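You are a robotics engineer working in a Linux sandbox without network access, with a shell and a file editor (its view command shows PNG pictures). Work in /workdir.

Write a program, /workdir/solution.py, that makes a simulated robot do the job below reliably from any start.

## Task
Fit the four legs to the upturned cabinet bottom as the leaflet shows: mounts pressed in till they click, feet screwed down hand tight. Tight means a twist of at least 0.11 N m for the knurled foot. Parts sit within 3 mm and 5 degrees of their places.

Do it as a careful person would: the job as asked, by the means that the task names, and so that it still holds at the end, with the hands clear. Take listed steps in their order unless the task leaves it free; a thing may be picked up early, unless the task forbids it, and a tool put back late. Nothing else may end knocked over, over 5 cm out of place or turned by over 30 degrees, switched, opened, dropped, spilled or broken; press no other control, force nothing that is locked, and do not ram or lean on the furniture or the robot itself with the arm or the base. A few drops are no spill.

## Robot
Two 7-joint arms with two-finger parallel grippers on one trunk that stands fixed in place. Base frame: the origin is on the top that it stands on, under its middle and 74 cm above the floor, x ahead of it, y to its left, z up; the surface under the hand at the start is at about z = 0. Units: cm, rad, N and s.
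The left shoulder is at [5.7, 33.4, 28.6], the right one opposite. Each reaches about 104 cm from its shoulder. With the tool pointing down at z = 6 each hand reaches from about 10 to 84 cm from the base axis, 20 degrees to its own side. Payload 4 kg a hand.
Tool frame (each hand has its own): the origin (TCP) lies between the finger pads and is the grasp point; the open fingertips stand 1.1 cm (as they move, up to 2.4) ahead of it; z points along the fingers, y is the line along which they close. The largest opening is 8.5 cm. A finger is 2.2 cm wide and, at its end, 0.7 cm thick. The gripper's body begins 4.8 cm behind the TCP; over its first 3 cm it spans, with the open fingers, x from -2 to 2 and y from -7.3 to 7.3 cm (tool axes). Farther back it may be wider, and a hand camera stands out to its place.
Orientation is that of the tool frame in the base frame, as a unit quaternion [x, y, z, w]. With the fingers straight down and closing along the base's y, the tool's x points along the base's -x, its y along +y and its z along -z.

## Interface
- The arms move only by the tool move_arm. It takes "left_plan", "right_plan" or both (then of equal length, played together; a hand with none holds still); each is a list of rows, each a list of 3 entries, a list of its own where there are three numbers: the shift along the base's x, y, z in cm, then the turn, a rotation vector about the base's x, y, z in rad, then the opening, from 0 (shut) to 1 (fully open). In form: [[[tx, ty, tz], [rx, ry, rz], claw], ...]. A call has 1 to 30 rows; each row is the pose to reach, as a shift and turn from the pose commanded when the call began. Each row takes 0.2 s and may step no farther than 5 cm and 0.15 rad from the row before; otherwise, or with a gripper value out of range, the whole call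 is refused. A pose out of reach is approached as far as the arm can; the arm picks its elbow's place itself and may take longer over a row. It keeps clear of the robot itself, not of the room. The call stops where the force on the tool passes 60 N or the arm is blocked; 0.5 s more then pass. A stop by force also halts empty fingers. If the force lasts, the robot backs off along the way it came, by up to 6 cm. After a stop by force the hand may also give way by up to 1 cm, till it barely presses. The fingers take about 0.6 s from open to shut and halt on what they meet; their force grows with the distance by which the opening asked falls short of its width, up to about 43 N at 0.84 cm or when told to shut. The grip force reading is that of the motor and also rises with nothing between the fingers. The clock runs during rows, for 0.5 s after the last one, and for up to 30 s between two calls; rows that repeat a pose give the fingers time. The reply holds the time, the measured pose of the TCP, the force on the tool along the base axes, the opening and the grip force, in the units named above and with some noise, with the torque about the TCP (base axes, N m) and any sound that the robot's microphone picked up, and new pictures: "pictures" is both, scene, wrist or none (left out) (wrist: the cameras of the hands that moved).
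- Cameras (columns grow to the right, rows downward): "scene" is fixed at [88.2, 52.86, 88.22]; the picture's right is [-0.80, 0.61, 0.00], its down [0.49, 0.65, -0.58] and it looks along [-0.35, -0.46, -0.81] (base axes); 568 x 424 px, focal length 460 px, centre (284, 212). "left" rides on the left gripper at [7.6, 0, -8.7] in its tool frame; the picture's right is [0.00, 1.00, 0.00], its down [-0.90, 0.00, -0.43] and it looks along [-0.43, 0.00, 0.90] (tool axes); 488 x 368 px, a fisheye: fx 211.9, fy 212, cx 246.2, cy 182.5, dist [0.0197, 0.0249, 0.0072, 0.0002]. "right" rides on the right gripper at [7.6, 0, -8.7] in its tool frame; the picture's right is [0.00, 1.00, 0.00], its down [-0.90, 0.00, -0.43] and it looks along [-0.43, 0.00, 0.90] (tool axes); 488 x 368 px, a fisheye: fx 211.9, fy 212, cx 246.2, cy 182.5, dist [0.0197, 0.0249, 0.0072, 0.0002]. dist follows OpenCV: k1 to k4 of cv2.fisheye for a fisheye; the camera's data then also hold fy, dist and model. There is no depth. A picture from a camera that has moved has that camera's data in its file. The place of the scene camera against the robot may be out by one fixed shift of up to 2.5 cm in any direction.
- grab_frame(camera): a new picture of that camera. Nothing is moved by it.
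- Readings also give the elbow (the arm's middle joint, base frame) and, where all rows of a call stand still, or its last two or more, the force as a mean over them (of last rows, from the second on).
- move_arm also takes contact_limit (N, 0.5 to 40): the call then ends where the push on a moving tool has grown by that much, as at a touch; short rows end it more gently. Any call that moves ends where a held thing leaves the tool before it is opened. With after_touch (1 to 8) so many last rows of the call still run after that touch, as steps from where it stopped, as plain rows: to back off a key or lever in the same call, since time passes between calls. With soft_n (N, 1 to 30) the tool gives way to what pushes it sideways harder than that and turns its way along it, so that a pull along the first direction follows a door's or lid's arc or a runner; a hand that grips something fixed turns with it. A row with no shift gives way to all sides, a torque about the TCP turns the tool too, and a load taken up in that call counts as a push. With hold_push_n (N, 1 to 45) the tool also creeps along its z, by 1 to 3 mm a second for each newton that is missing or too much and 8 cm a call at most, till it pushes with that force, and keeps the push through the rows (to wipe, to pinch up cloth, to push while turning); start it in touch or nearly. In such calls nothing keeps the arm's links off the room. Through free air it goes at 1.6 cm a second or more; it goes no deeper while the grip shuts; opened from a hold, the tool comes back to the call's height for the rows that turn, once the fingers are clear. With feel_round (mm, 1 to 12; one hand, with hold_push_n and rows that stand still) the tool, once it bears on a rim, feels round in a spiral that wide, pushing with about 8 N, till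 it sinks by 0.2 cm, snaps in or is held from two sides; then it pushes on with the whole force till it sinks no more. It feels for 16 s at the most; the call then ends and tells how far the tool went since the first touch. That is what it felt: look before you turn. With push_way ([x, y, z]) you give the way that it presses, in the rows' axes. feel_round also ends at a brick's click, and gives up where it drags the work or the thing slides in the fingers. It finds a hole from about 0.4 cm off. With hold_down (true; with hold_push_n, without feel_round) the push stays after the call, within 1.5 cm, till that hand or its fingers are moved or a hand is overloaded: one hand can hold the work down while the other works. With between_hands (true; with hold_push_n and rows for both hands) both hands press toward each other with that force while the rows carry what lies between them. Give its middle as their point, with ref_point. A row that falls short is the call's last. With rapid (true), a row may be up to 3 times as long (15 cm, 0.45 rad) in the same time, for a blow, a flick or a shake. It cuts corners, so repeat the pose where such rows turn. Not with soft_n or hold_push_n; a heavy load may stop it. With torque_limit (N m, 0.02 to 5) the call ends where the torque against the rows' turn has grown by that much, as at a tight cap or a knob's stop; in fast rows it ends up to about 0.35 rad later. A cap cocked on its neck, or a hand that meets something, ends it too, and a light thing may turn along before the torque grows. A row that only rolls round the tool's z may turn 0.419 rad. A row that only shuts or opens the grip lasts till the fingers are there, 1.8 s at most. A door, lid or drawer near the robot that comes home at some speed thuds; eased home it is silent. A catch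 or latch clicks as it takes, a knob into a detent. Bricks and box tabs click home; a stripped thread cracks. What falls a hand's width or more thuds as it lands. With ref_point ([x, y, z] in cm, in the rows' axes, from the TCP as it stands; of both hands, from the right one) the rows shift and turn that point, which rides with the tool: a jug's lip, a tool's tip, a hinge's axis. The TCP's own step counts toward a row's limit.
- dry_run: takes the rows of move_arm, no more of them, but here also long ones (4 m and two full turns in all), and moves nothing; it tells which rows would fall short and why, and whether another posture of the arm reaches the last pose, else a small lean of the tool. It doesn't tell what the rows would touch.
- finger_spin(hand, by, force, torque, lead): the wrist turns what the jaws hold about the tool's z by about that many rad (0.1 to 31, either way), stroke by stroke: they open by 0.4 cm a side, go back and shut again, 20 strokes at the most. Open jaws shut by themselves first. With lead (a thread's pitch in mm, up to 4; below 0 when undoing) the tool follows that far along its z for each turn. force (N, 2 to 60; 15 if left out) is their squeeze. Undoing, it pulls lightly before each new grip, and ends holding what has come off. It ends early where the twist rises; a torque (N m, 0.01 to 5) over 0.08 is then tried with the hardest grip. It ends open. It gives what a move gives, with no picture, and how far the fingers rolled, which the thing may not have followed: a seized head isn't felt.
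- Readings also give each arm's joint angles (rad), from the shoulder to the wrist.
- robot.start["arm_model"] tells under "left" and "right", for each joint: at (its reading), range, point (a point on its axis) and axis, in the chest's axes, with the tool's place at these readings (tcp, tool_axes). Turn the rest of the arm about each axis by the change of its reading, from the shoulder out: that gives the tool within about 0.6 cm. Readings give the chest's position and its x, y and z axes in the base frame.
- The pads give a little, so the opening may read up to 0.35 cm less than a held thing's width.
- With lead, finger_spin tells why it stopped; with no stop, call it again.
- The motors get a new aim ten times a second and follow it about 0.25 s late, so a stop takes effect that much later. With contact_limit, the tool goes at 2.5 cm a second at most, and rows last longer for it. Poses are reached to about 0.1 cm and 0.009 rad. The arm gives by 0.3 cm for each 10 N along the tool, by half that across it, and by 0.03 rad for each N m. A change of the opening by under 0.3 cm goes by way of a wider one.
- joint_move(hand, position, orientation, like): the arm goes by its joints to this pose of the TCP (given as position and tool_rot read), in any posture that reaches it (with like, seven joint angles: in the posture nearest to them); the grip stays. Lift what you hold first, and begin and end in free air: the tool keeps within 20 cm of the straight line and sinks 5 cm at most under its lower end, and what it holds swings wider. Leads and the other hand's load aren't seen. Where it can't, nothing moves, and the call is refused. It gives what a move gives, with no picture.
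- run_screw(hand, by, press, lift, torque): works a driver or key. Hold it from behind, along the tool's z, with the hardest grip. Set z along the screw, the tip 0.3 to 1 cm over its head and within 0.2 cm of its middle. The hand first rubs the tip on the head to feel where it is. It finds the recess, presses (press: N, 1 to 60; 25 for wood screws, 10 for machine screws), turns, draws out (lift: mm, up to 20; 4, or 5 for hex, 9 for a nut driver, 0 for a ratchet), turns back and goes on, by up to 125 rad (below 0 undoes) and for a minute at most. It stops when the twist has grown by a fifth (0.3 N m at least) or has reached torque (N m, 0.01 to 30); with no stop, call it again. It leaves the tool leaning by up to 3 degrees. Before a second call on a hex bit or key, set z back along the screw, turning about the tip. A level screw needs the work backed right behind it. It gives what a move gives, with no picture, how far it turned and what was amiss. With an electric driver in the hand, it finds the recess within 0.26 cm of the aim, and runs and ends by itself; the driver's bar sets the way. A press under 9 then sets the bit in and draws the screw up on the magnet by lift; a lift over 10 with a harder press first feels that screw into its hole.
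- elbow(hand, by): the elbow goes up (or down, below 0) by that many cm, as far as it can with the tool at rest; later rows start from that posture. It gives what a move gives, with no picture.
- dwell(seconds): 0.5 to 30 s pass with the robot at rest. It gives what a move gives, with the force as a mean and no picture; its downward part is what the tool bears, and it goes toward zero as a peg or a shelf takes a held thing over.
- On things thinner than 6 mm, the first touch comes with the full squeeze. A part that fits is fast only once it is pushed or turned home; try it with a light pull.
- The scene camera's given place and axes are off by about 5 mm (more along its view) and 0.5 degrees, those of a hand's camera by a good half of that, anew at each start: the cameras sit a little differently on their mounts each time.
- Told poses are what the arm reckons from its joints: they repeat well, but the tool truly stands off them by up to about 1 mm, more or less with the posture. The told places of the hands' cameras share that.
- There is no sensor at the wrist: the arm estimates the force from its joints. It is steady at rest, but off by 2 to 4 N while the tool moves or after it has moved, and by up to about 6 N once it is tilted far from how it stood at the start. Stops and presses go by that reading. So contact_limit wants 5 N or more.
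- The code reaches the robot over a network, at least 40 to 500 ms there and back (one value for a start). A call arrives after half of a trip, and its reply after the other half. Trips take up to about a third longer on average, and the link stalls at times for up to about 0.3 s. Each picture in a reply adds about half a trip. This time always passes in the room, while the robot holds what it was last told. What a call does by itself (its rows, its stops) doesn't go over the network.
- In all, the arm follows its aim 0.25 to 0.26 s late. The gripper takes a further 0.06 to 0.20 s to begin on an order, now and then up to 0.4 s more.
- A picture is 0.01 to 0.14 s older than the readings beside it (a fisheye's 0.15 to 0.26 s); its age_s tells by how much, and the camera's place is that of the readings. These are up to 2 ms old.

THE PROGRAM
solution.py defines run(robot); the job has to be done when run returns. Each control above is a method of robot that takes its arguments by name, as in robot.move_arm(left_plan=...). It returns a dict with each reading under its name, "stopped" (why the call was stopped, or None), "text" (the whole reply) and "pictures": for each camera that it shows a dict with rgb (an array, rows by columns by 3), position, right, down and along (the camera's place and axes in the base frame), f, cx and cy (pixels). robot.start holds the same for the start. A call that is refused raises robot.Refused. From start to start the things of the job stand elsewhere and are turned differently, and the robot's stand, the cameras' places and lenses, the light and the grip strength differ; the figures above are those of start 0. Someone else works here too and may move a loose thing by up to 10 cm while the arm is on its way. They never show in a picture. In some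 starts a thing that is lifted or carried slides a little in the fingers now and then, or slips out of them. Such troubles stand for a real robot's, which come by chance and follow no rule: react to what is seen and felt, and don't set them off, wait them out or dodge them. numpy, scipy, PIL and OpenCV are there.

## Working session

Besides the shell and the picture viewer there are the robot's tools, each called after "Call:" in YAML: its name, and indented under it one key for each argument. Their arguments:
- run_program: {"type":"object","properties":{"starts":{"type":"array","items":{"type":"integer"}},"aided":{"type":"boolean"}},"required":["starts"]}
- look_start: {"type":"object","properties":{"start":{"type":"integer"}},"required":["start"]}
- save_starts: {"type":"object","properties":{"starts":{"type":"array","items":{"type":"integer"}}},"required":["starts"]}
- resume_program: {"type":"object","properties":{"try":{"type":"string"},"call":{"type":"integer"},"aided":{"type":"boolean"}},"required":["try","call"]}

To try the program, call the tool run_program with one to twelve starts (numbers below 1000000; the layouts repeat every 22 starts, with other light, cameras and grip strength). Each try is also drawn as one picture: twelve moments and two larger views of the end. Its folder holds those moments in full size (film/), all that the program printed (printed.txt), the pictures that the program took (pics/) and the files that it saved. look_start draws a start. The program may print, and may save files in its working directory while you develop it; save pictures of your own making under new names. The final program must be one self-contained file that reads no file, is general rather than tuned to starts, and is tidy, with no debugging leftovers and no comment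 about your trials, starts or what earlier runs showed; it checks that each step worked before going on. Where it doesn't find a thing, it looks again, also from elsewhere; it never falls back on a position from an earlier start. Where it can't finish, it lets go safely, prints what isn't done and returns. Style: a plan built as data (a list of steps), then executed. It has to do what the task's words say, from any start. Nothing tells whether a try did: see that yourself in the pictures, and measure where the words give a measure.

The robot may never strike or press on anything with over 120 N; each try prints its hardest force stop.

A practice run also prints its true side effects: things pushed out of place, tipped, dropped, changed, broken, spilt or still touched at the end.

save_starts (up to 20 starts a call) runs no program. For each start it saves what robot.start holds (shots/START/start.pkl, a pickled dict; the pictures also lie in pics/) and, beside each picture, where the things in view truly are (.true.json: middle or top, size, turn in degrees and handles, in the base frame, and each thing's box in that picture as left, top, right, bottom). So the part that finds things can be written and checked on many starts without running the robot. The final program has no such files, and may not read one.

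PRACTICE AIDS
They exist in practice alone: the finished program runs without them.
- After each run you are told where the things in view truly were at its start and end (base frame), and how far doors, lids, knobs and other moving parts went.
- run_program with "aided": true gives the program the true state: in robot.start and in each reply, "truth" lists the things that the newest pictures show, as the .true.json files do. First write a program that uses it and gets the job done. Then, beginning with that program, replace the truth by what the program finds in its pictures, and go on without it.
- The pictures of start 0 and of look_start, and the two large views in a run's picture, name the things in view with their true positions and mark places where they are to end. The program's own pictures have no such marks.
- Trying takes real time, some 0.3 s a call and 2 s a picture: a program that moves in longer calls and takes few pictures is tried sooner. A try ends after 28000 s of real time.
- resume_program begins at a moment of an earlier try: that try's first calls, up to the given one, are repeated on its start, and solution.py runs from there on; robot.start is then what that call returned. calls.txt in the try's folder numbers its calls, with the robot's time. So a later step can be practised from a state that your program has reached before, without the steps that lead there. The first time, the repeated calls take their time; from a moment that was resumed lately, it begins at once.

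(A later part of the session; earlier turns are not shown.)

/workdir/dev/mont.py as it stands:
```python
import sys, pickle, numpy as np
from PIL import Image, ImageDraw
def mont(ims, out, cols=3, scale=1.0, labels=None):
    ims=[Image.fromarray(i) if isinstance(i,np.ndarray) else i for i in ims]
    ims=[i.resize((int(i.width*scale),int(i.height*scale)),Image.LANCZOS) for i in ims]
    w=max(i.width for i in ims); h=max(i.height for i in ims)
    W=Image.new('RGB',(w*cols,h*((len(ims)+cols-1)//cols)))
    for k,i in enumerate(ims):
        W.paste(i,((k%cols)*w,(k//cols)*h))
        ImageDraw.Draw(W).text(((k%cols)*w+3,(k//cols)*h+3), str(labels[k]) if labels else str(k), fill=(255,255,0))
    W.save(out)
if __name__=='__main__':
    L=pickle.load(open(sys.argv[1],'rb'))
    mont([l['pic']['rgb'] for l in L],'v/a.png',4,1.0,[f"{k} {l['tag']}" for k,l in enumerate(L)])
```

```bash
cd /workdir; cat dev/hook.py; cat dev/sum.sh; cat mk.sh; ls dev
```

```text
# ======== development hook (not part of the final program)
import pickle, time, traceback
np.set_printoptions(precision=2, suppress=True, linewidth=200)
_LOG = open('log.txt', 'w'); _VIEWS = []; _Q = []; _S = dict(clock=0, truth=[], n=0)
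_NAMES = {'mount': 'leg mount', 'leg': 'cabinet leg', 'foot': 'knurled foot'}
def _say(*a): print('%6.1f #%d' % (_S['clock'], _S['n']), *a, file=_LOG, flush=True)
class _Proxy:
    def __init__(s, r): s.r = r; s.start = r.start; s.Refused = r.Refused
    def __getattr__(s, name):
        def call(**kw):
            r = getattr(s.r, name)(**kw); _S['n'] += 1
            if r.get('truth'): _S['truth'] = r['truth']
            _S['clock'] = r.get('clock', _S['clock'])
            extra = [l[:230] for l in r['text'].split('\n') if not l.startswith(('left_', 'right_', 'chest', 'clock', 'left joints', 'right joints', 'every row', 'pictures', 'left:', 'right:')) and l.strip()]
            h = kw.get('hand') or ('left' if 'left_plan' in kw else 'right')
            opts = {k: v for k, v in kw.items() if not k.endswith('_plan') and k != 'pictures'}
            if name != 'dry_run': _Q.append((_S['n'], h, r[h + '_position'], r[h + '_tool_rot'], r[h + '_joint angles'], r[h + '_elbow']))
            if name == 'dry_run':
                if extra: _say('    dry', [extra[0].replace('(1 is at the shoulder)', '').replace('hand would fall short', '')[:150]], 'q', [q for q in _Q if q[1] == h][-1:] and [q for q in _Q if q[1] == h][-1][4])
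            elif extra or opts or r['stopped']: _say('    ', name, opts, r[h + '_position'], 'F', r[h + '_wrist_force'], 'Mz', r[h + '_moment'][2], 'op', r[h + '_opening'], extra)
            for k, p in (r.get('pictures') or {}).items(): _S['pic'] = p; _S['hand'] = k
            return r
        return call
def _err(kind, f):
    T = [t for t in _S['truth'] if t['name'] == _NAMES[kind.name]]
    s = '%s %s yaw %.1f tilt %.1f' % (kind.name, f[:3, 3], math.degrees(heading(f)), math.degrees(tilt(f)))
    if not T: return s
    t = min(T, key=lambda t: np.linalg.norm(f[:3, 3] - t['centre']))
    return s + ' | err %s yaw %.1f tilt %.1f' % (f[:3, 3] - t['centre'], math.degrees(wrap(heading(f) - math.radians(t['yaw']), 2 * math.pi / (kind.symmetry or 1e4))), math.degrees(tilt(f)) - t['tilt'])
def _wrap(cls, name, after=None, before=None):
    f = getattr(cls, name)
    def g(*a, **k):
        if before: before(*a, **k)
        r = f(*a, **k)
        if after: after(r, *a, **k)
        return r
    setattr(cls, name, g)
def _looked(v, hand):
    v.n = len(_VIEWS)
    _VIEWS.append(dict(pic={**_S['pic'], 'rgb': cv2.imencode('.png', _S['pic']['rgb'])[1]}, tool=hand.tool, width=hand.width, hand=hand.name, mounting=hand.mounting, truth=_S['truth'], call=_S['n'],
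                       load=hand.load and (hand.load.kind.name, hand.load.frame.copy()), parts=[(p.kind.name, p.frame) for p in _S['job'].bench.parts()]))
_wrap(Hand, 'look', _looked)
_wrap(Job, '__init__', lambda r, job, robot: _S.update(job=job))
def _stock(r, job, views, low, high, **k):
    full = high[0] - low[0] > 30
    _say('STOCK' if full else 'closer', 'views', views and (views[0].n, views[-1].n), 'panel', job.bench.panel[:3, 3], 'leaflet', job.bench.leaflet[:2, 3], 'spots', np.array(r)[:, :2].round().tolist() if r else 0)
    for p in job.bench.loose:
        if np.all((low < p.frame[:2, 3]) & (p.frame[:2, 3] < high)): _say('    st', _err(p.kind, p.frame), 'q %.2f' % p.quality)
_wrap(Job, 'take_stock', _stock)
_wrap(Job, 'reach_for', lambda r, job, kind, n: _say('PICK', r[0].name, n, 'direct' if r[3] is None else 'via stand', _err(kind, r[1].frame)))
_wrap(Job, 'pick', lambda r, job, hand, part, grip: _say('  picked lean %.0f turn %.1f' % (np.degrees(np.linalg.norm(hand.split(hand.tool)[0])), hand.split(hand.tool)[1]), 'op', hand.width, 'load', hand.load.frame[:3, 3], 'pitch %.0f' % np.degrees(hand.load.pitch), 'q', hand.joints))
_refine = refine
def refine(*a, **k):
    p = _refine(*a, **k); _S['q'] = p.quality; _S['fit'] = p; return p
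_polish = polish
def polish(*a, **k):
    p = _polish(*a, **k); _S['q'] = p.quality; return p
def _moved(hand):
    d = np.linalg.inv(_S['before']) @ hand.load.frame
    return 'moved %.2f %s' % (np.linalg.norm(d[:3, 3]), np.degrees(rotvec(d[:3, :3])).round())
_wrap(Job, 'measure_load', lambda r, job, hand, view, **k: _say('  v%d load' % view.n, _moved(hand), 'op', hand.width, 'q %.2f' % _S['q'], _err(hand.load.kind, view.tool @ hand.load.frame)),
      lambda job, hand, view, **k: _S.update(before=hand.load.frame.copy()))
_wrap(Job, 'measure_base', lambda r, job, kind, n, view: _say('  v%d base' % view.n, 'q %.2f' % _S['q'], _err(BELOW[kind], r) if kind in BELOW else (r[:3, 3], round(math.degrees(heading(r)), 1))))
_wrap(Job, 'press_in', lambda r, job, hand, seat: _say('  PRESSED' if r else '  MISSED', hand.load.kind.name, 'proud %.2f' % ((hand.tool @ hand.load.frame)[2, 3] - seat[2, 3]), hand.latched))
_wrap(Job, 'see_fitted', lambda r, job, hand, kind, n: _say('  INPLACE', r is not None, 'q %.2f' % _S['q'], *(() if r is None else ('off', r[:3, 3] - job.bench.fitted_part(kind, n).frame[:3, 3], _err(kind, r)))))
_wrap(Hand, 'unwind', lambda r, hand: _say('UNWOUND', hand.name, hand.joints), lambda hand: _say('UNWIND', hand.name, hand.joints))
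_wrap(Job, 'carry_to_station', lambda r, job, hand, n: r or _say('NOCARRY', hand.name, hand.joints))
_attempt = attempt
def attempt(job, name, calls):
    def guard(action):
        def g(*a):
            try: action(*a)
            except Trouble: raise
            except Exception: _say('CRASH'); traceback.print_exc(file=_LOG); raise
        return g
    return _attempt(job, name, [(guard(c[0]), *c[1:]) for c in calls])
_find_leaflet = find_leaflet
def find_leaflet(*a):
    r = _find_leaflet(*a); _say('leaflet q %.2f' % r[1]); return r
_find_panel = find_panel
def find_panel(*a):
    r = _find_panel(*a); _say('panel q %.2f' % r[1], r[0][:3, 3], '%.1f' % math.degrees(heading(r[0]))); return r
_wrap(Job, 'tighten', lambda r, job, hand: _say('  TWIST %.2f' % r, hand.latched))
for _n in ('put_down', 'screw_down', 'recover', 'survey', 'latch_again'): _wrap(Job, _n, None, lambda *a, _n=_n, **k: _say(_n.upper()))
_ti = Trouble.__init__
Trouble.__init__ = lambda s, text: (_ti(s, text), _say('TROUBLE', text, 'q %.2f' % _S.get('q', 0), 'v%d' % (len(_VIEWS) - 1)))[0]
_run = run
def run(robot):
    t = time.time()
    try: _run(_Proxy(robot))
    except Exception: traceback.print_exc(file=_LOG); raise
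    finally:
        _say('END real %.0f cpu %.0f' % (time.time() - t, time.process_time()))
        pickle.dump(_VIEWS, open('views.pkl', 'wb')); pickle.dump(_Q, open('joints.pkl', 'wb'))
_wrap(Hand, 'move', None, lambda hand, *stops, **k: hand.load and level_distance(hand.tool, stops[-1]) > 8 and _say('  CARRY', hand.load.kind.name, [np.round([*(s @ hand.load.frame)[:2, 3], apply(s @ hand.load.frame, hand.load.kind.corners)[:, 2].min()], 1).tolist() for s in (hand.tool, *stops)]))
#!/bin/bash
# short digest of a batch
for d in runs/$1_*; do echo "== $d $(tail -1 $d/log.txt | sed 's/ \+/ /g') | strokes $(grep -c TWIST $d/log.txt)"; grep -E "TROUBLE|CRASH|NOCARRY|UNWOUND|MISSED|INPLACE False|heard: (pop|thud|crack)|LATCH|via stand|moved ([1-9]|0\.[6-9])" $d/log.txt | sed 's/ \+/ /g' | cut -c1-${2:-150} | awk '{k=$3" "$4" "$5" "$6" "$7" "$8; if (k!=p) print; p=k}'; done
#!/bin/bash
cd /workdir; cat src/[0-9]_*.py > solution.py
[ "$1" = final ] || cat dev/hook.py >> solution.py
[ -n "$2" ] && cat "$2" >> solution.py
python -m py_compile solution.py && wc -l solution.py
base.py
cal.pkl
cal0.py
cal_0.pkl
cov.py
e1.py
e2.py
e3.py
e4.py
e5.py
e6.py
e7.py
e8.py
e9.py
hook.py
lib.py
mont.py
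off.py
src_v1
src_v2
src_v3
src_v4
src_v5
sum.sh
survey.pkl
t1.py
t10.py
t11.py
t12.py
t13.py
t14.py
t15.py
t16.py
t17.py
t2.py
t3.py
t4.py
t5.py
t6.py
t7.py
t8.py
t9.py
t_cal.py
t_dim.py
t_dims.py
t_g.py
t_jig.py
t_jig2.py
t_leaf.py
t_mask.py
t_ov.py
t_plate.py
t_survey.py
t_tint.py
v1.py
x1.py
x2.py
x3.py
```

```bash
cd /workdir; bash dev/sum.sh 028 | cut -c1-170 | head -150
```

```text
== runs/028_start11 2238.6 #948 END real 2160 cpu 190 | strokes 80
 68.4 #47 UNWOUND left [0.23, -0.016, 0.223, 1.578, 0.002, 1.581, 0.293]
 312.1 #172 NOCARRY left [-0.291, 1.131, -0.798, 0.768, 0.592, 1.491, -1.126]
 481.9 #267 TROUBLE the leg slipped out of the left hand q 0.79 v55
 651.6 #356 TROUBLE the foot slipped out of the right hand q 0.88 v77
1456.3 #672 PICK right 2 via stand foot [ 26.25 -37.94 1.98] yaw 5.3 tilt 179.0 | err [-0.05 -0.04 -0.02] yaw -0.0 tilt -1.0
1572.9 #713 TROUBLE the foot does not sit well in the hand q 0.05 v132
1593.4 #720 UNWOUND right [0.269, -0.023, 0.284, 1.583, 0.007, 1.576, 0.316]
1633.7 #731 PICK left 2 via stand foot [60.2 3.07 4.71] yaw 3.5 tilt 177.8 | err [-0.1 0.07 0.01] yaw -0.0 tilt -2.2
1652.6 #740 v136 load moved 0.61 [ 1. 1. -1.] op 2.28 q 0.80 foot [53.11 10.33 8.78] yaw -62.9 tilt 61.2 | err [ 0.11 0.03 -0.12] yaw 0.0 tilt 1.2
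== runs/028_start112  390.1 #256 END real 518 cpu 42 | strokes 0
 359.5 #209 PICK left 2 via stand leg [28.48 31.9 1.49] yaw -100.0 tilt 90.5 | err [ 0.08 0.1 -0.11] yaw -0.0 tilt 0.5
 387.0 #227 TROUBLE the left hand has no clear way q 0.90 v46
== runs/028_start22 1904.4 #730 END real 1877 cpu 74 | strokes 80
 78.0 #47 UNWOUND left [0.401, -0.026, 0.382, 1.585, 0.012, 1.576, 0.283]
 194.0 #95 v26 load moved 0.68 [ 0. 0. -0.] op 3.99 q 0.89 mount [49.84 3. 6.98] yaw -90.2 tilt 0.2 | err [-0.06 0. 0.08] yaw -0.2 tilt -0.8
 236.6 #117 v30 load moved 0.63 [ 0. -0. 0.] op 3.99 q 0.87 mount [55.71 14.26 6.92] yaw 89.2 tilt 0.8 | err [-0.09 0.06 0.12] yaw 0.2 tilt 0.8
 349.0 #173 NOCARRY left [0.244, 1.025, 0.443, 0.831, -0.475, 1.454, -0.723]
1180.4 #479 TROUBLE the foot is no longer where it was q 0.01 v71
== runs/028_start225 2005.5 #728 END real 1942 cpu 69 | strokes 90
 269.2 #128 TROUBLE the fingers missed the mount q 0.94 v31
== runs/028_start229 1839.5 #704 END real 1786 cpu 70 | strokes 80
 445.9 #217 TROUBLE the leg slipped out of the left hand q 0.84 v45
== runs/028_start232 1489.4 #787 END real 1385 cpu 162 | strokes 0
 194.2 #104 PICK right 1 via stand mount [ 73.56 -33.16 2.3 ] yaw 83.7 tilt 101.7 | err [ 0.06 0.04 -0.1 ] yaw -0.3 tilt -0.3
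 393.3 #206 NOCARRY left [0.232, 1.012, 0.464, 0.955, -0.826, 1.381, -1.218]
 468.1 #241 TROUBLE the leg does not sit well in the hand q 0.05 v51
1130.3 #595 v150 load moved 0.67 [-0. 0. 3.] op 3.29 q 0.50 leg [49.88 -7.77 9.23] yaw 93.1 tilt 0.2 | err [-0.02 0.03 0.03] yaw 3.1 tilt -0.8
1134.8 #597 TROUBLE the leg does not sit well in the hand q 0.06 v151
== runs/028_start233 1948.9 #840 END real 1886 cpu 128 | strokes 80
 242.8 #143 v36 load moved 0.69 [ 0. -0. -0.] op 4.03 q 0.88 mount [49.75 -2.04 6.99] yaw 89.7 tilt 0.4 | err [-0.05 -0.04 -0.11] yaw -0.3 tilt 0.4
1020.0 #456 TROUBLE the foot is no longer where it was q 0.01 v69
1143.0 #521 TROUBLE the foot slipped out of the right hand q 0.84 v87
1264.9 #580 PICK right 2 via stand foot [ 31.3 -31.87 1.74] yaw 0.5 tilt 176.0 | err [ 0.1 0.03 -0.26] yaw 0.0 tilt -4.0
1277.1 #587 TROUBLE the foot slipped out of the right hand q 0.93 v105
== runs/028_start237 1662.4 #710 END real 1681 cpu 48 | strokes 104
 246.1 #141 move_arm {'hold_push_n': 10, 'feel_round': 3, 'push_way': [0, 0, -1]} [38.22, -13.38, 6.49] F [0.5, -3.0, 1.4] Mz -0.13 op 4.03 ['the righ
== runs/028_start239 1810.5 #762 END real 1746 cpu 87 | strokes 80
 191.8 #111 v29 load moved 0.62 [-0. 0. -0.] op 4.0 q 0.93 mount [49.63 3.06 7.09] yaw -89.8 tilt 0.6 | err [-0.07 -0.04 0.09] yaw 0.2 tilt 0.6
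1014.2 #451 TROUBLE the foot slipped out of the right hand q 0.85 v65
1126.5 #510 PICK right 2 via stand foot [ 54.44 -26.63 2.8 ] yaw 132.3 tilt 58.9 | err [ 0.04 -0.03 -0. ] yaw -0.0 tilt -1.1
1465.5 #636 PICK left 3 via stand foot [34.53 29.91 1.67] yaw -92.6 tilt 58.4 | err [-0.07 0.01 -0.23] yaw -0.0 tilt -1.6
1510.2 #653 UNWOUND left [-0.073, -0.009, -0.047, 1.569, -0.005, 1.581, 0.319]
== runs/028_start301 1589.7 #637 END real 1606 cpu 49 | strokes 80
== runs/028_start302 3208.7 #1774 END real 2821 cpu 478 | strokes 0
 149.2 #92 v26 load moved 0.75 [ 0. 1. -0.] op 4.0 q 0.92 mount [49.75 2.86 6.91] yaw 90.2 tilt 0.7 | err [-0.05 -0.14 -0.09] yaw 0.2 tilt 0.7
 216.6 #132 v32 load moved 0.68 [ 0. -0. -0.] op 4.0 q 0.91 mount [49.75 2.87 6.97] yaw 90.0 tilt 0.2 | err [-0.15 -0.13 -0.03] yaw -0.0 tilt 0.2
 322.8 #194 v42 load moved 1.96 [ 1. -0. -0.] op 3.29 q 0.66 leg [50.73 5.15 7.93] yaw -0.4 tilt 0.5 | err [ 0.03 -0.05 0.03] yaw -0.4 tilt 0.5
 354.0 #214 TROUBLE the leg slipped out of the left hand q 0.74 v45
 787.9 #454 TROUBLE no loose leg is to be seen that a hand can take q 0.81 v113
== runs/028_start303 1614.6 #702 END real 1630 cpu 48 | strokes 103
```

```bash
cd /workdir; grep -nE "panel q|STOCK|base|PRESSED|MISSED|heard|stopp|feel_round" runs/028_start237/log.txt | cut -c1-260 | head -70; ls runs/028_start237; cat runs/028_start237/printed.txt
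```

```text
2:   6.8 #6 panel q 0.87 [47.8 -2.1  2.7] 0.0
4: 100.2 #80 STOCK views (1, 24) panel [47.9  -2.1   2.54] leaflet [19.8 -0.2] spots [[25.0, -48.0], [43.0, -48.0], [48.0, -48.0], [11.0, -48.0], [12.0, -46.0], [40.0, -48.0], [9.0, -48.0], [45.0, -48.0], [34.0, -48.0], [22.0, -48.0], [50.0, -48.0], [10.0, 44.
25: 156.4 #94   v27 base q 0.92 (array([ 57.03, -13.27,   2.54]), 90.1)
26: 162.9 #99      move_arm {'contact_limit': 8} [57.03, -13.23, 6.46] F [1.7, -0.5, 1.9] Mz 0.06 op 4.0 ['heard: snap', "stopped in row 7 (right hand): the force on the tool changed by as much as was asked; the commanded pose now lies on the row's line, as fa
27: 172.8 #100      move_arm {'hold_push_n': 10, 'feel_round': 3, 'push_way': [0, 0, -1]} [56.59, -13.62, 6.4] F [1.2, -0.3, 0.6] Mz 0.05 op 4.03 ['the right tool went since the first touch: [-0.44, -0.4, -0.04]', 'stopped in row 3 (right hand): it sank and be
28: 172.8 #100   PRESSED mount proud 0.72 True
37: 199.0 #115   v30 base q 0.92 (array([57.1 ,  8.69,  2.54]), 88.7)
38: 206.3 #120      move_arm {'contact_limit': 8} [57.11, 8.73, 6.1] F [1.5, -0.6, 1.5] Mz 0.13 op 4.03 ['heard: snap', "stopped in row 10 (right hand): the force on the tool changed by as much as was asked; the commanded pose now lies on the row's line, as fa
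39: 206.3 #120   PRESSED mount proud 0.06 True
48: 232.4 #135   v33 base q 0.77 (array([ 38.25, -13.29,   2.54]), 88.8)
49: 238.9 #140      move_arm {'contact_limit': 8} [38.27, -13.24, 6.48] F [1.4, -1.7, 1.2] Mz 0.17 op 4.0 ['heard: snap', "stopped in row 6 (right hand): the force on the tool changed by as much as was asked; the commanded pose now lies on the row's line, as f
50: 246.1 #141      move_arm {'hold_push_n': 10, 'feel_round': 3, 'push_way': [0, 0, -1]} [38.22, -13.38, 6.49] F [0.5, -3.0, 1.4] Mz -0.13 op 4.03 ['the right tool went since the first touch: [-0.03, -0.13, -0.02]', 'heard: pop', 'stopped in row 3 (right hand
51: 247.9 #142      move_arm {'contact_limit': 15} [38.26, -13.45, 6.47] F [1.9, -3.5, 1.4] Mz 0.03 op 4.03 ['heard: snap', "stopped in row 6 (right hand): the force on the tool changed by as much as was asked; the commanded pose now lies on the row's line, as
52: 247.9 #142   PRESSED mount proud 0.81 True
61: 274.4 #157   v36 base q 0.72 (array([38.7 ,  8.85,  2.54]), 89.1)
62: 281.7 #162      move_arm {'contact_limit': 8} [38.7, 8.91, 6.28] F [1.3, -0.2, 2.4] Mz 0.07 op 4.03 ['heard: snap', "stopped in row 10 (right hand): the force on the tool changed by as much as was asked; the commanded pose now lies on the row's line, as fa
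63: 281.7 #162   PRESSED mount proud 0.11 True
72: 315.4 #179   v39 base q 0.91 mount [ 56.8  -13.87   3.3 ] yaw -90.6 tilt 0.0 | err [-0.1  -0.17 -0.2 ] yaw 0.4 tilt 0.0
73: 323.5 #184      move_arm {'contact_limit': 8} [56.85, -13.71, 10.59] F [1.0, 0.6, 3.0] Mz 0.01 op 3.28 ["stopped in row 15 (left hand): the force on the tool changed by as much as was asked; the commanded pose now lies on the row's line, as far along as th
74: 323.5 #184   PRESSED leg proud 0.13 None
84: 350.2 #200   v43 base q 0.93 mount [57.13  8.56  3.3 ] yaw -90.8 tilt 0.0 | err [-0.07 -0.14 -0.2 ] yaw 0.2 tilt 0.0
85: 358.3 #205      move_arm {'contact_limit': 8} [57.07, 8.72, 10.67] F [-0.1, 1.0, 0.0] Mz 0.1 op 3.28 ["stopped in row 14 (left hand): the force on the tool changed by as much as was asked; the commanded pose now lies on the row's line, as far along as the 
86: 358.3 #205   PRESSED leg proud 0.16 None
96: 387.8 #222   v47 base q 0.90 mount [ 38.36 -13.51   3.3 ] yaw 88.8 tilt 0.0 | err [-0.14 -0.11 -0.2 ] yaw -0.2 tilt 0.0
97: 396.0 #227      move_arm {'contact_limit': 8} [38.42, -13.3, 10.58] F [-0.3, 0.9, -0.4] Mz 0.01 op 3.28 ["stopped in row 15 (left hand): the force on the tool changed by as much as was asked; the commanded pose now lies on the row's line, as far along as t
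98: 396.0 #227   PRESSED leg proud 0.15 None
108: 424.2 #243   v51 base q 0.92 mount [38.73  8.86  3.3 ] yaw 89.7 tilt 0.0 | err [-0.07 -0.14 -0.2 ] yaw -0.3 tilt 0.0
109: 432.2 #248      move_arm {'contact_limit': 8} [38.8, 9.09, 10.71] F [1.8, -0.4, 1.1] Mz 0.02 op 3.28 ["stopped in row 14 (left hand): the force on the tool changed by as much as was asked; the commanded pose now lies on the row's line, as far along as the
110: 432.2 #248   PRESSED leg proud 0.11 None
120: 467.1 #266   v55 base q 0.74 leg [ 56.75 -13.83   7.25] yaw -90.6 tilt 0.0 | err [-0.15 -0.03 -0.25] yaw 1.4 tilt 0.0
121: 474.6 #271      move_arm {'contact_limit': 8} [57.0, -13.66, 15.04] F [0.2, 0.0, 2.6] Mz -0.11 op 5.39 ["stopped in row 9 (right hand): the force on the tool changed by as much as was asked; the commanded pose now lies on the row's line, as far along as t
122: 474.6 #271   PRESSED foot proud 0.09 None
127: 599.2 #284      finger_spin {'hand': 'right', 'by': 28, 'force': 5, 'torque': 0.06, 'lead': 4.0} [56.67, -13.64, 13.7] F [0.4, -2.7, 0.8] Mz 0.02 op 6.61 ['fingers rolled: 8.308', 'strokes: 5', 'stopped: the twist at the wrist rose to the torque asked for
166: 787.1 #389   v61 base q 0.63 leg [57.07  8.54  7.25] yaw 89.2 tilt 0.0 | err [-0.23 -0.06 -0.25] yaw -0.8 tilt 0.0
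167: 794.4 #394      move_arm {'contact_limit': 8} [57.2, 8.72, 15.08] F [0.9, 0.6, 0.7] Mz 0.02 op 5.39 ["stopped in row 10 (left hand): the force on the tool changed by as much as was asked; the commanded pose now lies on the row's line, as far along as the 
168: 794.4 #394   PRESSED foot proud 0.20 None
173: 917.5 #406      finger_spin {'hand': 'left', 'by': 28, 'force': 5, 'torque': 0.06, 'lead': 4.0} [57.17, 8.59, 13.87] F [-0.4, -0.4, 1.1] Mz 0.0 op 6.64 ['fingers rolled: 8.762', 'strokes: 5', 'stopped: the twist at the wrist rose to the torque asked for']
204:1061.6 #486   v67 base q 0.68 leg [ 38.32 -13.48   7.25] yaw -1.2 tilt 0.0 | err [-0.08 -0.08 -0.25] yaw 0.8 tilt 0.0
205:1068.5 #491      move_arm {'contact_limit': 8} [38.31, -13.37, 15.18] F [1.5, -1.5, 2.7] Mz 0.03 op 5.39 ["stopped in row 8 (right hand): the force on the tool changed by as much as was asked; the commanded pose now lies on the row's line, as far along as 
206:1068.5 #491   PRESSED foot proud 0.21 None
211:1195.0 #504      finger_spin {'hand': 'right', 'by': 28, 'force': 5, 'torque': 0.06, 'lead': 4.0} [38.33, -13.41, 14.03] F [0.6, -1.0, 0.2] Mz -0.12 op 6.53 ['fingers rolled: 7.871', 'strokes: 5', 'stopped: the twist at the wrist rose to the torque asked f
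241:1336.8 #582   v73 base q 0.79 leg [38.63  8.9   7.25] yaw -0.3 tilt 0.0 | err [-0.17 -0.1  -0.25] yaw 0.7 tilt 0.0
242:1341.8 #585      move_arm {'contact_limit': 8} [38.75, 9.18, 15.05] F [-0.4, -0.9, 2.3] Mz 0.19 op 5.19 ["stopped in row 9 (left hand): the force on the tool changed by as much as was asked; the commanded pose now lies on the row's line, as far along as th
243:1341.8 #585   PRESSED foot proud 0.25 None
248:1465.4 #598      finger_spin {'hand': 'left', 'by': 28, 'force': 5, 'torque': 0.06, 'lead': 4.0} [38.85, 9.14, 13.79] F [1.6, -0.2, 0.5] Mz 0.08 op 6.64 ['fingers rolled: 8.762', 'strokes: 5', 'stopped: the twist at the wrist rose to the torque asked for']
calls.txt
film
film.png
joints.pkl
log.txt
pics
printed.txt
solution.py
views.pkl
Foot 1 is down and bore a twist of 0.16 N m.
Foot 2 is down and bore a twist of 0.19 N m.
Foot 3 is down and bore a twist of 0.16 N m.
Foot 4 is down and bore a twist of 0.15 N m.
All four legs are fitted.
```

```bash
cd /workdir; sed -n 17,63p runs/028_start237/log.txt | cut -c1-330
```

```text
 139.4 #84 PICK right 0 direct mount [ 46.69 -27.97   3.03] yaw -75.4 tilt 0.4 | err [-0.11  0.03 -0.07] yaw -0.4 tilt 0.4
 144.1 #87      move_arm {'contact_limit': 10} [46.66, -28.06, 5.41] F [0.5, -1.2, 0.9] Mz -0.02 op 5.6 []
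 148.0 #89      move_arm {'contact_limit': 20} [46.73, -28.04, 9.4] F [-0.4, -0.5, -2.0] Mz -0.16 op 4.03 []
 148.0 #89   picked lean 0 turn -2.9 op 4.03 load [0.   0.   2.37] pitch 0 q [-0.077, 0.553, -0.267, 1.925, 0.209, 0.691, -0.056]
 148.0 #90   CARRY mount [[46.7, -28.0, 5.1], [46.7, -28.0, 5.7], [44.6, -2.1, 5.7]]
 152.9 #92   v26 load moved 0.06 [-1. -0.  0.] op 4.03 q 0.94 mount [44.6  -2.19  7.68] yaw -90.3 tilt 1.1 | err [-0.1  -0.09 -0.02] yaw -0.3 tilt 0.1
 152.9 #92   CARRY mount [[44.6, -2.2, 5.7], [50.6, -13.4, 5.7], [50.6, -13.4, 5.5]]
 156.4 #94   v27 load moved 0.02 [ 0.  0. -0.] op 4.03 q 0.92 mount [ 50.55 -13.4    7.54] yaw -90.3 tilt 0.8 | err [-0.15 -0.1  -0.06] yaw -0.3 tilt -0.2
 156.4 #94   v27 base q 0.92 (array([ 57.03, -13.27,   2.54]), 90.1)
 162.9 #99      move_arm {'contact_limit': 8} [57.03, -13.23, 6.46] F [1.7, -0.5, 1.9] Mz 0.06 op 4.0 ['heard: snap', "stopped in row 7 (right hand): the force on the tool changed by as much as was asked; the commanded pose now lies on the row's line, as far along as the tool got"]
 172.8 #100      move_arm {'hold_push_n': 10, 'feel_round': 3, 'push_way': [0, 0, -1]} [56.59, -13.62, 6.4] F [1.2, -0.3, 0.6] Mz 0.05 op 4.03 ['the right tool went since the first touch: [-0.44, -0.4, -0.04]', 'stopped in row 3 (right hand): it sank and bears again, or is held from two sides; the commanded pose is now the measu
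 172.8 #100   PRESSED mount proud 0.72 True
 179.8 #105 PICK right 1 direct mount [ 67.17 -32.48   1.85] yaw -102.3 tilt 0.4 | err [-0.13  0.02 -0.15] yaw 0.7 tilt 0.4
 184.7 #108      move_arm {'contact_limit': 10} [67.13, -32.5, 4.16] F [0.5, -0.3, 2.2] Mz 0.12 op 5.6 []
 188.6 #110      move_arm {'contact_limit': 20} [67.16, -32.56, 8.2] F [1.7, 0.2, -1.0] Mz -0.11 op 4.03 []
 188.6 #110   picked lean 0 turn -3.4 op 4.03 load [0.   0.   2.37] pitch 0 q [-0.037, 0.922, -0.089, 1.147, 0.079, 1.073, -0.265]
 188.6 #111   CARRY mount [[67.2, -32.6, 3.9], [67.2, -32.6, 5.7], [57.2, -32.6, 5.7], [44.6, -2.1, 5.7]]
 195.6 #113   v29 load moved 0.36 [-1.  0. -0.] op 4.03 q 0.94 mount [44.6  -2.13  7.33] yaw -90.3 tilt 1.1 | err [-0.2  -0.03 -0.07] yaw -0.3 tilt 0.1
 195.6 #113   CARRY mount [[44.6, -2.1, 5.3], [50.6, 9.1, 5.3], [50.6, 9.1, 5.2]]
 199.0 #115   v30 load moved 0.03 [ 0. -0.  0.] op 4.03 q 0.92 mount [50.6   9.01  7.1 ] yaw -90.2 tilt 0.6 | err [-0.1  -0.09 -0.1 ] yaw -0.2 tilt 0.6
 199.0 #115   v30 base q 0.92 (array([57.1 ,  8.69,  2.54]), 88.7)
 206.3 #120      move_arm {'contact_limit': 8} [57.11, 8.73, 6.1] F [1.5, -0.6, 1.5] Mz 0.13 op 4.03 ['heard: snap', "stopped in row 10 (right hand): the force on the tool changed by as much as was asked; the commanded pose now lies on the row's line, as far along as the tool got"]
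 206.3 #120   PRESSED mount proud 0.06 True
 214.3 #125 PICK right 2 direct mount [ 45.77 -36.46   2.98] yaw -179.8 tilt 0.2 | err [-0.13  0.04 -0.12] yaw 0.2 tilt 0.2
 218.9 #128      move_arm {'contact_limit': 10} [45.75, -36.51, 5.39] F [1.1, -0.8, 1.9] Mz -0.05 op 5.6 []
 222.9 #130      move_arm {'contact_limit': 20} [45.76, -36.54, 9.45] F [0.8, -0.7, 0.0] Mz -0.35 op 4.03 []
 222.9 #130   picked lean 0 turn -1.6 op 4.03 load [-0.   -0.    2.37] pitch 0 q [-0.48, 0.585, -0.545, 1.957, 0.442, 0.717, 1.244]
 222.9 #131   CARRY mount [[45.8, -36.5, 5.1], [45.8, -36.5, 5.7], [44.6, -2.1, 5.7]]
 228.6 #133   v32 load moved 0.06 [ 0. -0. -0.] op 4.03 q 0.91 mount [44.63 -2.13  7.59] yaw 89.7 tilt 0.7 | err [-0.17 -0.03 -0.11] yaw -0.3 tilt -0.3
 228.6 #133   CARRY mount [[44.6, -2.1, 5.6], [32.2, -13.3, 5.6], [32.2, -13.3, 5.5]]
 232.4 #135   v33 load moved 0.04 [ 0.  0. -0.] op 4.03 q 0.77 mount [ 32.13 -13.3    7.5 ] yaw 89.6 tilt 0.8 | err [-0.17 -0.1   0.  ] yaw -0.4 tilt -0.2
 232.4 #135   v33 base q 0.77 (array([ 38.25, -13.29,   2.54]), 88.8)
 238.9 #140      move_arm {'contact_limit': 8} [38.27, -13.24, 6.48] F [1.4, -1.7, 1.2] Mz 0.17 op 4.0 ['heard: snap', "stopped in row 6 (right hand): the force on the tool changed by as much as was asked; the commanded pose now lies on the row's line, as far along as the tool got"]
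 246.1 #141      move_arm {'hold_push_n': 10, 'feel_round': 3, 'push_way': [0, 0, -1]} [38.22, -13.38, 6.49] F [0.5, -3.0, 1.4] Mz -0.13 op 4.03 ['the right tool went since the first touch: [-0.03, -0.13, -0.02]', 'heard: pop', 'stopped in row 3 (right hand): it sank and bears again, or is held from two sides; the commanded pose
 247.9 #142      move_arm {'contact_limit': 15} [38.26, -13.45, 6.47] F [1.9, -3.5, 1.4] Mz 0.03 op 4.03 ['heard: snap', "stopped in row 6 (right hand): the force on the tool changed by as much as was asked; the commanded pose now lies on the row's line, as far along as the tool got"]
 247.9 #142   PRESSED mount proud 0.81 True
 255.3 #147 PICK right 3 direct mount [ 57.97 -43.06   2.74] yaw 123.9 tilt 0.3 | err [-0.13  0.04 -0.16] yaw -0.1 tilt 0.3
 260.1 #150      move_arm {'contact_limit': 10} [57.98, -43.1, 5.08] F [0.7, -1.4, 1.8] Mz 0.06 op 5.6 []
 264.1 #152      move_arm {'contact_limit': 20} [57.95, -43.11, 9.08] F [-0.4, -0.8, 0.0] Mz -0.2 op 4.03 []
 264.1 #152   picked lean 1 turn -2.6 op 4.03 load [-0.   -0.    2.37] pitch 0 q [-0.297, 0.752, -0.164, 1.497, 0.131, 0.906, 0.684]
 264.1 #153   CARRY mount [[57.9, -43.1, 4.7], [57.9, -43.1, 5.7], [44.6, -2.1, 5.7]]
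 270.6 #155   v35 load moved 0.10 [1. 0. 0.] op 4.03 q 0.93 mount [44.6  -2.15  7.74] yaw 90.6 tilt 0.5 | err [-0.2  -0.05 -0.06] yaw -0.4 tilt 0.5
 270.6 #155   CARRY mount [[44.6, -2.2, 5.8], [32.2, 9.0, 5.8], [32.2, 9.0, 5.6]]
 274.4 #157   v36 load moved 0.58 [ 1. -0. -1.] op 4.03 q 0.72 mount [32.17  9.02  7.  ] yaw 89.0 tilt 1.7 | err [-0.13 -0.08 -0.1 ] yaw -1.0 tilt 0.7
 274.4 #157   v36 base q 0.72 (array([38.7 ,  8.85,  2.54]), 89.1)
 281.7 #162      move_arm {'contact_limit': 8} [38.7, 8.91, 6.28] F [1.3, -0.2, 2.4] Mz 0.07 op 4.03 ['heard: snap', "stopped in row 10 (right hand): the force on the tool changed by as much as was asked; the commanded pose now lies on the row's line, as far along as the tool got"]
 281.7 #162   PRESSED mount proud 0.11 True
```

```bash
cd /workdir; grep -h "PRESSED\|MISSED" runs/02[48]_*/log.txt | awk '{print $4, $6, $7}' | sort | awk '{a[$1]=a[$1]" "$2} END {for (k in a) print k, a[k]}'; grep -h feel_round runs/02[48]_*/log.txt | cut -c1-300 | head -20
```

```text
leg  -0.02 -0.02 -0.05 -0.09 0.00 0.01 0.03 0.03 0.04 0.04 0.04 0.05 0.06 0.06 0.08 0.08 0.08 0.08 0.08 0.09 0.10 0.10 0.11 0.11 0.11 0.11 0.12 0.13 0.13 0.13 0.13 0.14 0.14 0.14 0.15 0.15 0.16 0.17 0.17 0.24 0.45 False False False False False False False False False False False False False False False False False False False False False False False False False False False False False False False False False False False False False False False False False False False False False False False False False True True True True True True True True True True True True True True
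foot  0.08 0.09 0.09 0.10 0.11 0.14 0.14 0.14 0.15 0.15 0.16 0.16 0.16 0.17 0.17 0.18 0.19 0.19 0.19 0.20 0.20 0.21 0.21 0.21 0.22 0.22 0.23 0.25 0.26 0.27 0.29 0.29 0.29 0.30 0.31 0.31 False False False False False False False False False False False False False False False False False False False False False False False False False False False False False False False False False False False False False False
mount  -0.00 -0.01 -0.02 -0.04 -0.08 -0.08 -0.09 -0.11 -0.12 -0.13 -0.16 -0.16 0.00 0.00 0.01 0.01 0.02 0.02 0.02 0.03 0.04 0.06 0.06 0.07 0.08 0.10 0.11 0.11 0.11 0.12 0.13 0.13 0.14 0.15 0.17 0.17 0.18 0.18 0.19 0.19 0.19 0.20 0.22 0.23 0.41 0.52 0.72 0.81 False False False False False False False False False False False False False False False False False False False False False False False False False False False False False False False False False False False False False False False False False False False False False False False False True True
 358.7 #188      move_arm {'hold_push_n': 10, 'feel_round': 3, 'push_way': [0, 0, -1]} [61.88, -13.2, 12.8] F [2.4, 4.3, 7.6] Mz 0.01 op 3.28 ['the left tool went since the first touch: [-0.26, -0.06, -0.02]']
 376.6 #195      move_arm {'hold_push_n': 10, 'feel_round': 3, 'push_way': [0, 0, -1]} [62.17, -13.03, 10.64] F [0.6, 1.4, 1.4] Mz -0.1 op 3.28 ['the left tool went since the first touch: [0.15, 0.01, -1.86]', 'stopped in row 3 (left hand): it sank and bears again, or is held from two sides; the com
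 434.4 #222      move_arm {'hold_push_n': 10, 'feel_round': 3, 'push_way': [0, 0, -1]} [61.88, 9.2, 10.69] F [0.6, 0.1, 0.1] Mz 0.05 op 3.28 ['the left tool went since the first touch: [-0.39, -0.02, 0.04]', 'stopped in row 3 (left hand): it sank and bears again, or is held from two sides; the comma
 416.0 #220      move_arm {'hold_push_n': 10, 'feel_round': 3, 'push_way': [0, 0, -1]} [62.35, -17.75, 14.42] F [-2.5, 4.5, 7.2] Mz 0.14 op 3.29 ['the left tool went since the first touch: [0.24, -0.04, 0.0]']
 445.7 #228      move_arm {'hold_push_n': 10, 'feel_round': 3, 'push_way': [0, 0, -1]} [61.84, -18.39, 14.47] F [3.8, 1.8, 6.9] Mz -0.05 op 3.29 ['the left tool went since the first touch: [-0.04, -0.3, 0.01]']
 475.1 #236      move_arm {'hold_push_n': 10, 'feel_round': 3, 'push_way': [0, 0, -1]} [62.03, -17.98, 14.4] F [-2.8, 3.6, 8.0] Mz -0.03 op 3.29 ['the left tool went since the first touch: [0.22, 0.06, -0.01]']
 657.2 #329      move_arm {'hold_push_n': 10, 'feel_round': 3, 'push_way': [0, 0, -1]} [62.3, -18.25, 11.36] F [0.0, 1.4, 0.3] Mz 0.01 op 3.29 ['the right tool went since the first touch: [0.16, 0.1, -1.85]', 'stopped in row 3 (right hand): it sank and bears again, or is held from two sides; the com
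 331.1 #197      move_arm {'hold_push_n': 10, 'feel_round': 3, 'push_way': [0, 0, -1]} [61.67, -13.24, 10.87] F [1.9, -1.7, 4.2] Mz 0.06 op 3.28 ['the right tool went since the first touch: [-0.22, 0.0, -1.81]', 'stopped in row 3 (right hand): it sank and bears again, or is held from two sides; the 
 314.5 #182      move_arm {'hold_push_n': 10, 'feel_round': 3, 'push_way': [0, 0, -1]} [61.72, -12.85, 10.91] F [0.9, 2.1, -0.9] Mz 0.02 op 3.29 ['the left tool went since the first touch: [-0.31, 0.11, 0.02]', 'stopped in row 3 (left hand): it sank and bears again, or is held from two sides; the co
 477.4 #236      move_arm {'hold_push_n': 10, 'feel_round': 3, 'push_way': [0, 0, -1]} [62.3, 14.03, 10.7] F [-2.2, 0.1, 1.9] Mz 0.01 op 3.28 ['the left tool went since the first touch: [0.01, -0.07, -1.79]', 'stopped in row 3 (left hand): it sank and bears again, or is held from two sides; the comm
 192.5 #100      move_arm {'hold_push_n': 10, 'feel_round': 3, 'push_way': [0, 0, -1]} [62.04, -13.14, 5.88] F [-0.3, 0.9, 1.6] Mz -0.03 op 4.03 ['the right tool went since the first touch: [-0.05, -0.03, -0.07]', 'heard: snap', 'stopped in row 3 (right hand): it sank and bears again, or is held fro
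 233.7 #121      move_arm {'hold_push_n': 10, 'feel_round': 3, 'push_way': [0, 0, -1]} [62.1, 9.25, 5.97] F [-0.2, 1.1, -0.3] Mz -0.04 op 4.03 ['the right tool went since the first touch: [-0.05, -0.06, -1.07]', 'heard: snap', 'stopped in row 3 (right hand): it sank and bears again, or is held from 
 373.1 #184      move_arm {'hold_push_n': 10, 'feel_round': 3, 'push_way': [0, 0, -1]} [61.75, -12.81, 10.71] F [1.2, -4.9, 6.0] Mz -0.02 op 3.28 ['the left tool went since the first touch: [-0.21, 0.15, 0.0]']
 422.3 #204      move_arm {'hold_push_n': 10, 'feel_round': 3, 'push_way': [0, 0, -1]} [62.0, 9.22, 10.7] F [1.3, 1.1, 0.6] Mz 0.0 op 3.28 ['the left tool went since the first touch: [-0.35, 0.02, 0.04]', 'stopped in row 3 (left hand): it sank and bears again, or is held from two sides; the commande
 172.8 #100      move_arm {'hold_push_n': 10, 'feel_round': 3, 'push_way': [0, 0, -1]} [56.59, -13.62, 6.4] F [1.2, -0.3, 0.6] Mz 0.05 op 4.03 ['the right tool went since the first touch: [-0.44, -0.4, -0.04]', 'stopped in row 3 (right hand): it sank and bears again, or is held from two sides; the c
 246.1 #141      move_arm {'hold_push_n': 10, 'feel_round': 3, 'push_way': [0, 0, -1]} [38.22, -13.38, 6.49] F [0.5, -3.0, 1.4] Mz -0.13 op 4.03 ['the right tool went since the first touch: [-0.03, -0.13, -0.02]', 'heard: pop', 'stopped in row 3 (right hand): it sank and bears again, or is held from
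 281.2 #159      move_arm {'hold_push_n': 10, 'feel_round': 3, 'push_way': [0, 0, -1]} [43.77, 14.22, 5.81] F [-1.2, 1.0, 0.4] Mz -0.01 op 4.03 ['the right tool went since the first touch: [0.01, 0.02, -0.08]', 'heard: snap', 'stopped in row 3 (right hand): it sank and bears again, or is held from t
 342.6 #182      move_arm {'hold_push_n': 10, 'feel_round': 3, 'push_way': [0, 0, -1]} [61.95, -7.8, 10.61] F [-1.2, -4.4, 9.9] Mz 0.22 op 3.29 ['the left tool went since the first touch: [-0.07, 0.16, -0.04]']
```

```bash
cd /workdir; cat dev/v1.py; cat dev/t14.py; cat dev/lib.py | head -60; grep -E "load moved|TROUBLE" runs/028_start232/log.txt | grep -v mount | cut -c1-200
```

```text
exec(open('/workdir/dev/off.py').read())
run, idx = sys.argv[1], [int(a) for a in sys.argv[2:]]
L = pickle.load(open(run + '/views.pkl', 'rb')); ims = []
for i in idx:
    l = L[i]; pic = dict(l['pic']); pic['rgb'] = cv2.imdecode(pic['rgb'], -1)
    v = View(pic, l['tool'], round(l['width'], 1), l['mounting']); v.rgb = pic['rgb']
    parts = [(KIND[l['load'][0]], v.tool @ l['load'][1])] if l['load'] else []
    ims.append(np.vstack([overlay(v, p, v.tool[:3, 3] + 2 * v.tool[:3, 2], 70, 3) for p in ([], parts)]))
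cv2.imwrite('/workdir/v/o.png', np.hstack(ims)[..., ::-1])
exec(open('/workdir/dev/off.py').read())
V = views_of('runs/024_start232')
nominal = V[44].log['load'][1]
for i in (44, 45, 46):
    v = V[i]; others = [Part(KIND[k], f) for k, f in v.log['parts']]
    T = min([t for t in v.log['truth'] if t['name'] == 'cabinet leg'], key=lambda t: np.linalg.norm(v.tool[:3, 3] - t['centre']))
    print(i, T, apply(np.linalg.inv(v.tool), T['centre']), nominal[:3, 3])
    res = []
    for x in (-0.7, 0, 0.7):
        for z in (-0.5, 0.25, 1.0, 1.75, 2.5):
            for sw in (-0.3, 0, 0.3):
                f = refine(LEG, v.tool @ pose([x, 0, z], rot([0, sw, 0])) @ nominal, [v], others=others)
                res.append((f.evidence, f.quality, x, z, sw, (np.linalg.inv(v.tool) @ f.frame)[:3, 3], math.degrees(tilt(f.frame)), math.degrees(heading(f.frame))))
    for r in sorted(res, key=lambda r: -r[0])[:7]: print('   %.1f %.2f' % r[:2], r[2:5], r[5], '%.1f %.1f' % r[6:])
import glob, pickle, sys, time, os
sys.path.insert(0, '/workdir/dev')
from mont import mont
for f in sorted(glob.glob('/workdir/src/[1-4]_*.py')):
    exec(compile(open(f).read(), f, 'exec'))
np.set_printoptions(precision=2, suppress=True, linewidth=170)
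def mkview(l, mounting=np.zeros(6), width=8.5):
    return View(l['pic'], pose(*l['pose']), width, mounting)
NAMES = {'leg mount': MOUNT, 'cabinet leg': LEG, 'knurled foot': FOOT}
def overlay(view, rgb, parts, centre, half=50, scale=4):
    c = np.round(view.project(centre)).astype(int)
    M = np.array([[scale, 0, (half - c[0]) * scale], [0, scale, (half - c[1]) * scale]], float)
    im = cv2.warpAffine(rgb, M, (2 * half * scale,) * 2, flags=cv2.INTER_CUBIC)
    im = (255 * (im / 255.0) ** 0.7).astype(np.uint8)
    for k, f in parts:
        e = eye_in(f, view)
        for rows, col in ((k.silhouette(e), (0, 255, 0)), (k.seen_marks(e), (255, 0, 0))):
            for p in view.project(apply(f, rows[:, 0])):
                cv2.circle(im, tuple(np.round((M[:, :2] @ p + M[:, 2]) * 4).astype(int)), 4, col, -1, cv2.LINE_AA, 2)
    return im
CAL = pickle.load(open('/workdir/dev/cal.pkl','rb'))
def load(run):
    L = pickle.load(open(run + '/log.pkl', 'rb'))
    truth = {}
    for l in L:
        for t in l.get('truth') or []:
            if t['name'] in NAMES or t['name'] == 'leg leaflet': truth[t['name'], tuple(t['centre'])] = t
    L = [l for l in L if 'pic' in l and l['hand'] in ('left', 'right')]
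    V = []
    for l in L:
        v = mkview(l, CAL[run, l['hand']][1]); v.tag, v.hand, v.rgb, v.target = l['tag'], l['hand'], l['pic']['rgb'], l.get('target'); V.append(v)
    return V, list(truth.values())
RUNS = sorted(glob.glob('runs/01[12]_*'))
def overlay2(view, rgb, k, f, half=45, scale=4, others=()):
    c = np.round(view.project(f[:3,3])).astype(int)
    M = np.array([[scale, 0, (half - c[0]) * scale], [0, scale, (half - c[1]) * scale]], float)
    im = cv2.warpAffine(rgb, M, (2 * half * scale,) * 2, flags=cv2.INTER_CUBIC)
    im = (255 * (im / 255.0) ** 0.7).astype(np.uint8)
    pts, n, found, s = match_edges(k, f, view, 2, others)[:4]
    for p, g, w in zip(view.project(apply(f, pts)), found, s):
        P = lambda p: tuple(np.round((M[:, :2] @ p + M[:, 2]) * 4).astype(int))
        cv2.line(im, P(p), P(p + (g - p) * 3), (255, 255, 0), 1, cv2.LINE_AA, 2)
        cv2.circle(im, P(p), 5, (int(255 * (1 - w)), int(255 * w), 0), -1, cv2.LINE_AA, 2)
    return im
 404.5 #210   v44 load moved 0.14 [-3.  0. -0.] op 3.29 q 0.63 leg [53.08  1.26 10.98] yaw -135.1 tilt 2.5 | err [0.08 0.06 0.08] yaw -0.1 tilt 0.5
 463.6 #239   v50 load moved 0.12 [-0.  1.  0.] op 3.33 q 0.49 leg [49.82 -7.86  9.89] yaw 0.4 tilt 0.4 | err [-0.08 -0.06 -0.01] yaw 2.4 tilt 0.4
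 468.1 #241 TROUBLE the leg does not sit well in the hand q 0.05 v51
 477.5 #246   v52 load moved 0.11 [ 0. -0. -2.] op 3.33 q 0.61 leg [52.99  1.   10.86] yaw 43.1 tilt 0.4 | err [-0.01 -0.1  -0.14] yaw 1.1 tilt -0.6
 637.5 #328   v75 load moved 0.16 [-0.  1.  3.] op 3.29 q 0.49 leg [49.87 -7.86 10.03] yaw 3.0 tilt 0.4 | err [-0.03  0.04  0.03] yaw 3.0 tilt 0.4
 641.9 #330 TROUBLE the leg does not sit well in the hand q 0.05 v76
 651.2 #335   v77 load moved 0.14 [ 0. -0. -2.] op 3.29 q 0.59 leg [53.02  1.02 10.84] yaw 46.0 tilt 0.5 | err [-0.08 -0.08 -0.06] yaw 1.0 tilt -0.5
 799.3 #417   v100 load moved 0.11 [-0.  1.  2.] op 3.29 q 0.45 leg [49.99 -7.8   9.99] yaw 2.4 tilt 0.6 | err [-0.01  0.    0.09] yaw 2.4 tilt 0.6
 803.6 #419 TROUBLE the leg does not sit well in the hand q 0.03 v101
 813.0 #424   v102 load moved 0.14 [ 0. -0. -1.] op 3.29 q 0.61 leg [53.05  1.05 10.75] yaw 46.1 tilt 0.6 | err [-0.05 -0.05 -0.05] yaw 2.1 tilt -0.4
 964.4 #506   v125 load moved 0.12 [-0.  1.  2.] op 3.29 q 0.46 leg [49.86 -7.82 10.  ] yaw 2.5 tilt 0.7 | err [-0.04 -0.02  0.  ] yaw 2.5 tilt -0.3
 968.8 #508 TROUBLE the leg does not sit well in the hand q 0.04 v126
 978.2 #513   v127 load moved 0.17 [ 0. -0. -2.] op 3.29 q 0.61 leg [53.    1.02 10.76] yaw 45.3 tilt 0.6 | err [ 0.   -0.08 -0.14] yaw 0.3 tilt -0.4
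1130.3 #595   v150 load moved 0.67 [-0.  0.  3.] op 3.29 q 0.50 leg [49.88 -7.77  9.23] yaw 93.1 tilt 0.2 | err [-0.02  0.03  0.03] yaw 3.1 tilt -0.8
1134.8 #597 TROUBLE the leg does not sit well in the hand q 0.06 v151
1144.2 #602   v152 load moved 0.12 [-0. -0. -2.] op 3.29 q 0.61 leg [52.98  1.02 10.8 ] yaw 135.2 tilt 0.1 | err [-0.02  0.02 -0.1 ] yaw 0.2 tilt -0.9
1294.9 #684   v175 load moved 0.08 [1. 0. 4.] op 3.29 q 0.48 leg [49.99 -7.85 10.  ] yaw 93.7 tilt 0.8 | err [-0.01 -0.05  0.1 ] yaw 2.7 tilt 0.8
1299.3 #686 TROUBLE the leg does not sit well in the hand q 0.03 v176
1308.7 #691   v177 load moved 0.16 [-0. -0. -3.] op 3.29 q 0.61 leg [53.02  1.03 10.79] yaw 136.0 tilt 0.5 | err [ 0.02  0.03 -0.11] yaw -0.0 tilt -0.5
1461.2 #773   v200 load moved 0.10 [-1.  1.  2.] op 3.29 q 0.48 leg [49.89 -7.89  9.9 ] yaw 2.6 tilt 1.4 | err [-0.01  0.01  0.  ] yaw 3.6 tilt 0.4
1465.8 #775 TROUBLE the leg does not sit well in the hand q 0.04 v201
1475.2 #780   v202 load moved 0.43 [ 1. -1. -0.] op 3.29 q 0.61 leg [53.01  1.01 10.55] yaw 46.5 tilt 1.3 | err [-0.09  0.01 -0.05] yaw 2.5 tilt -0.7
```

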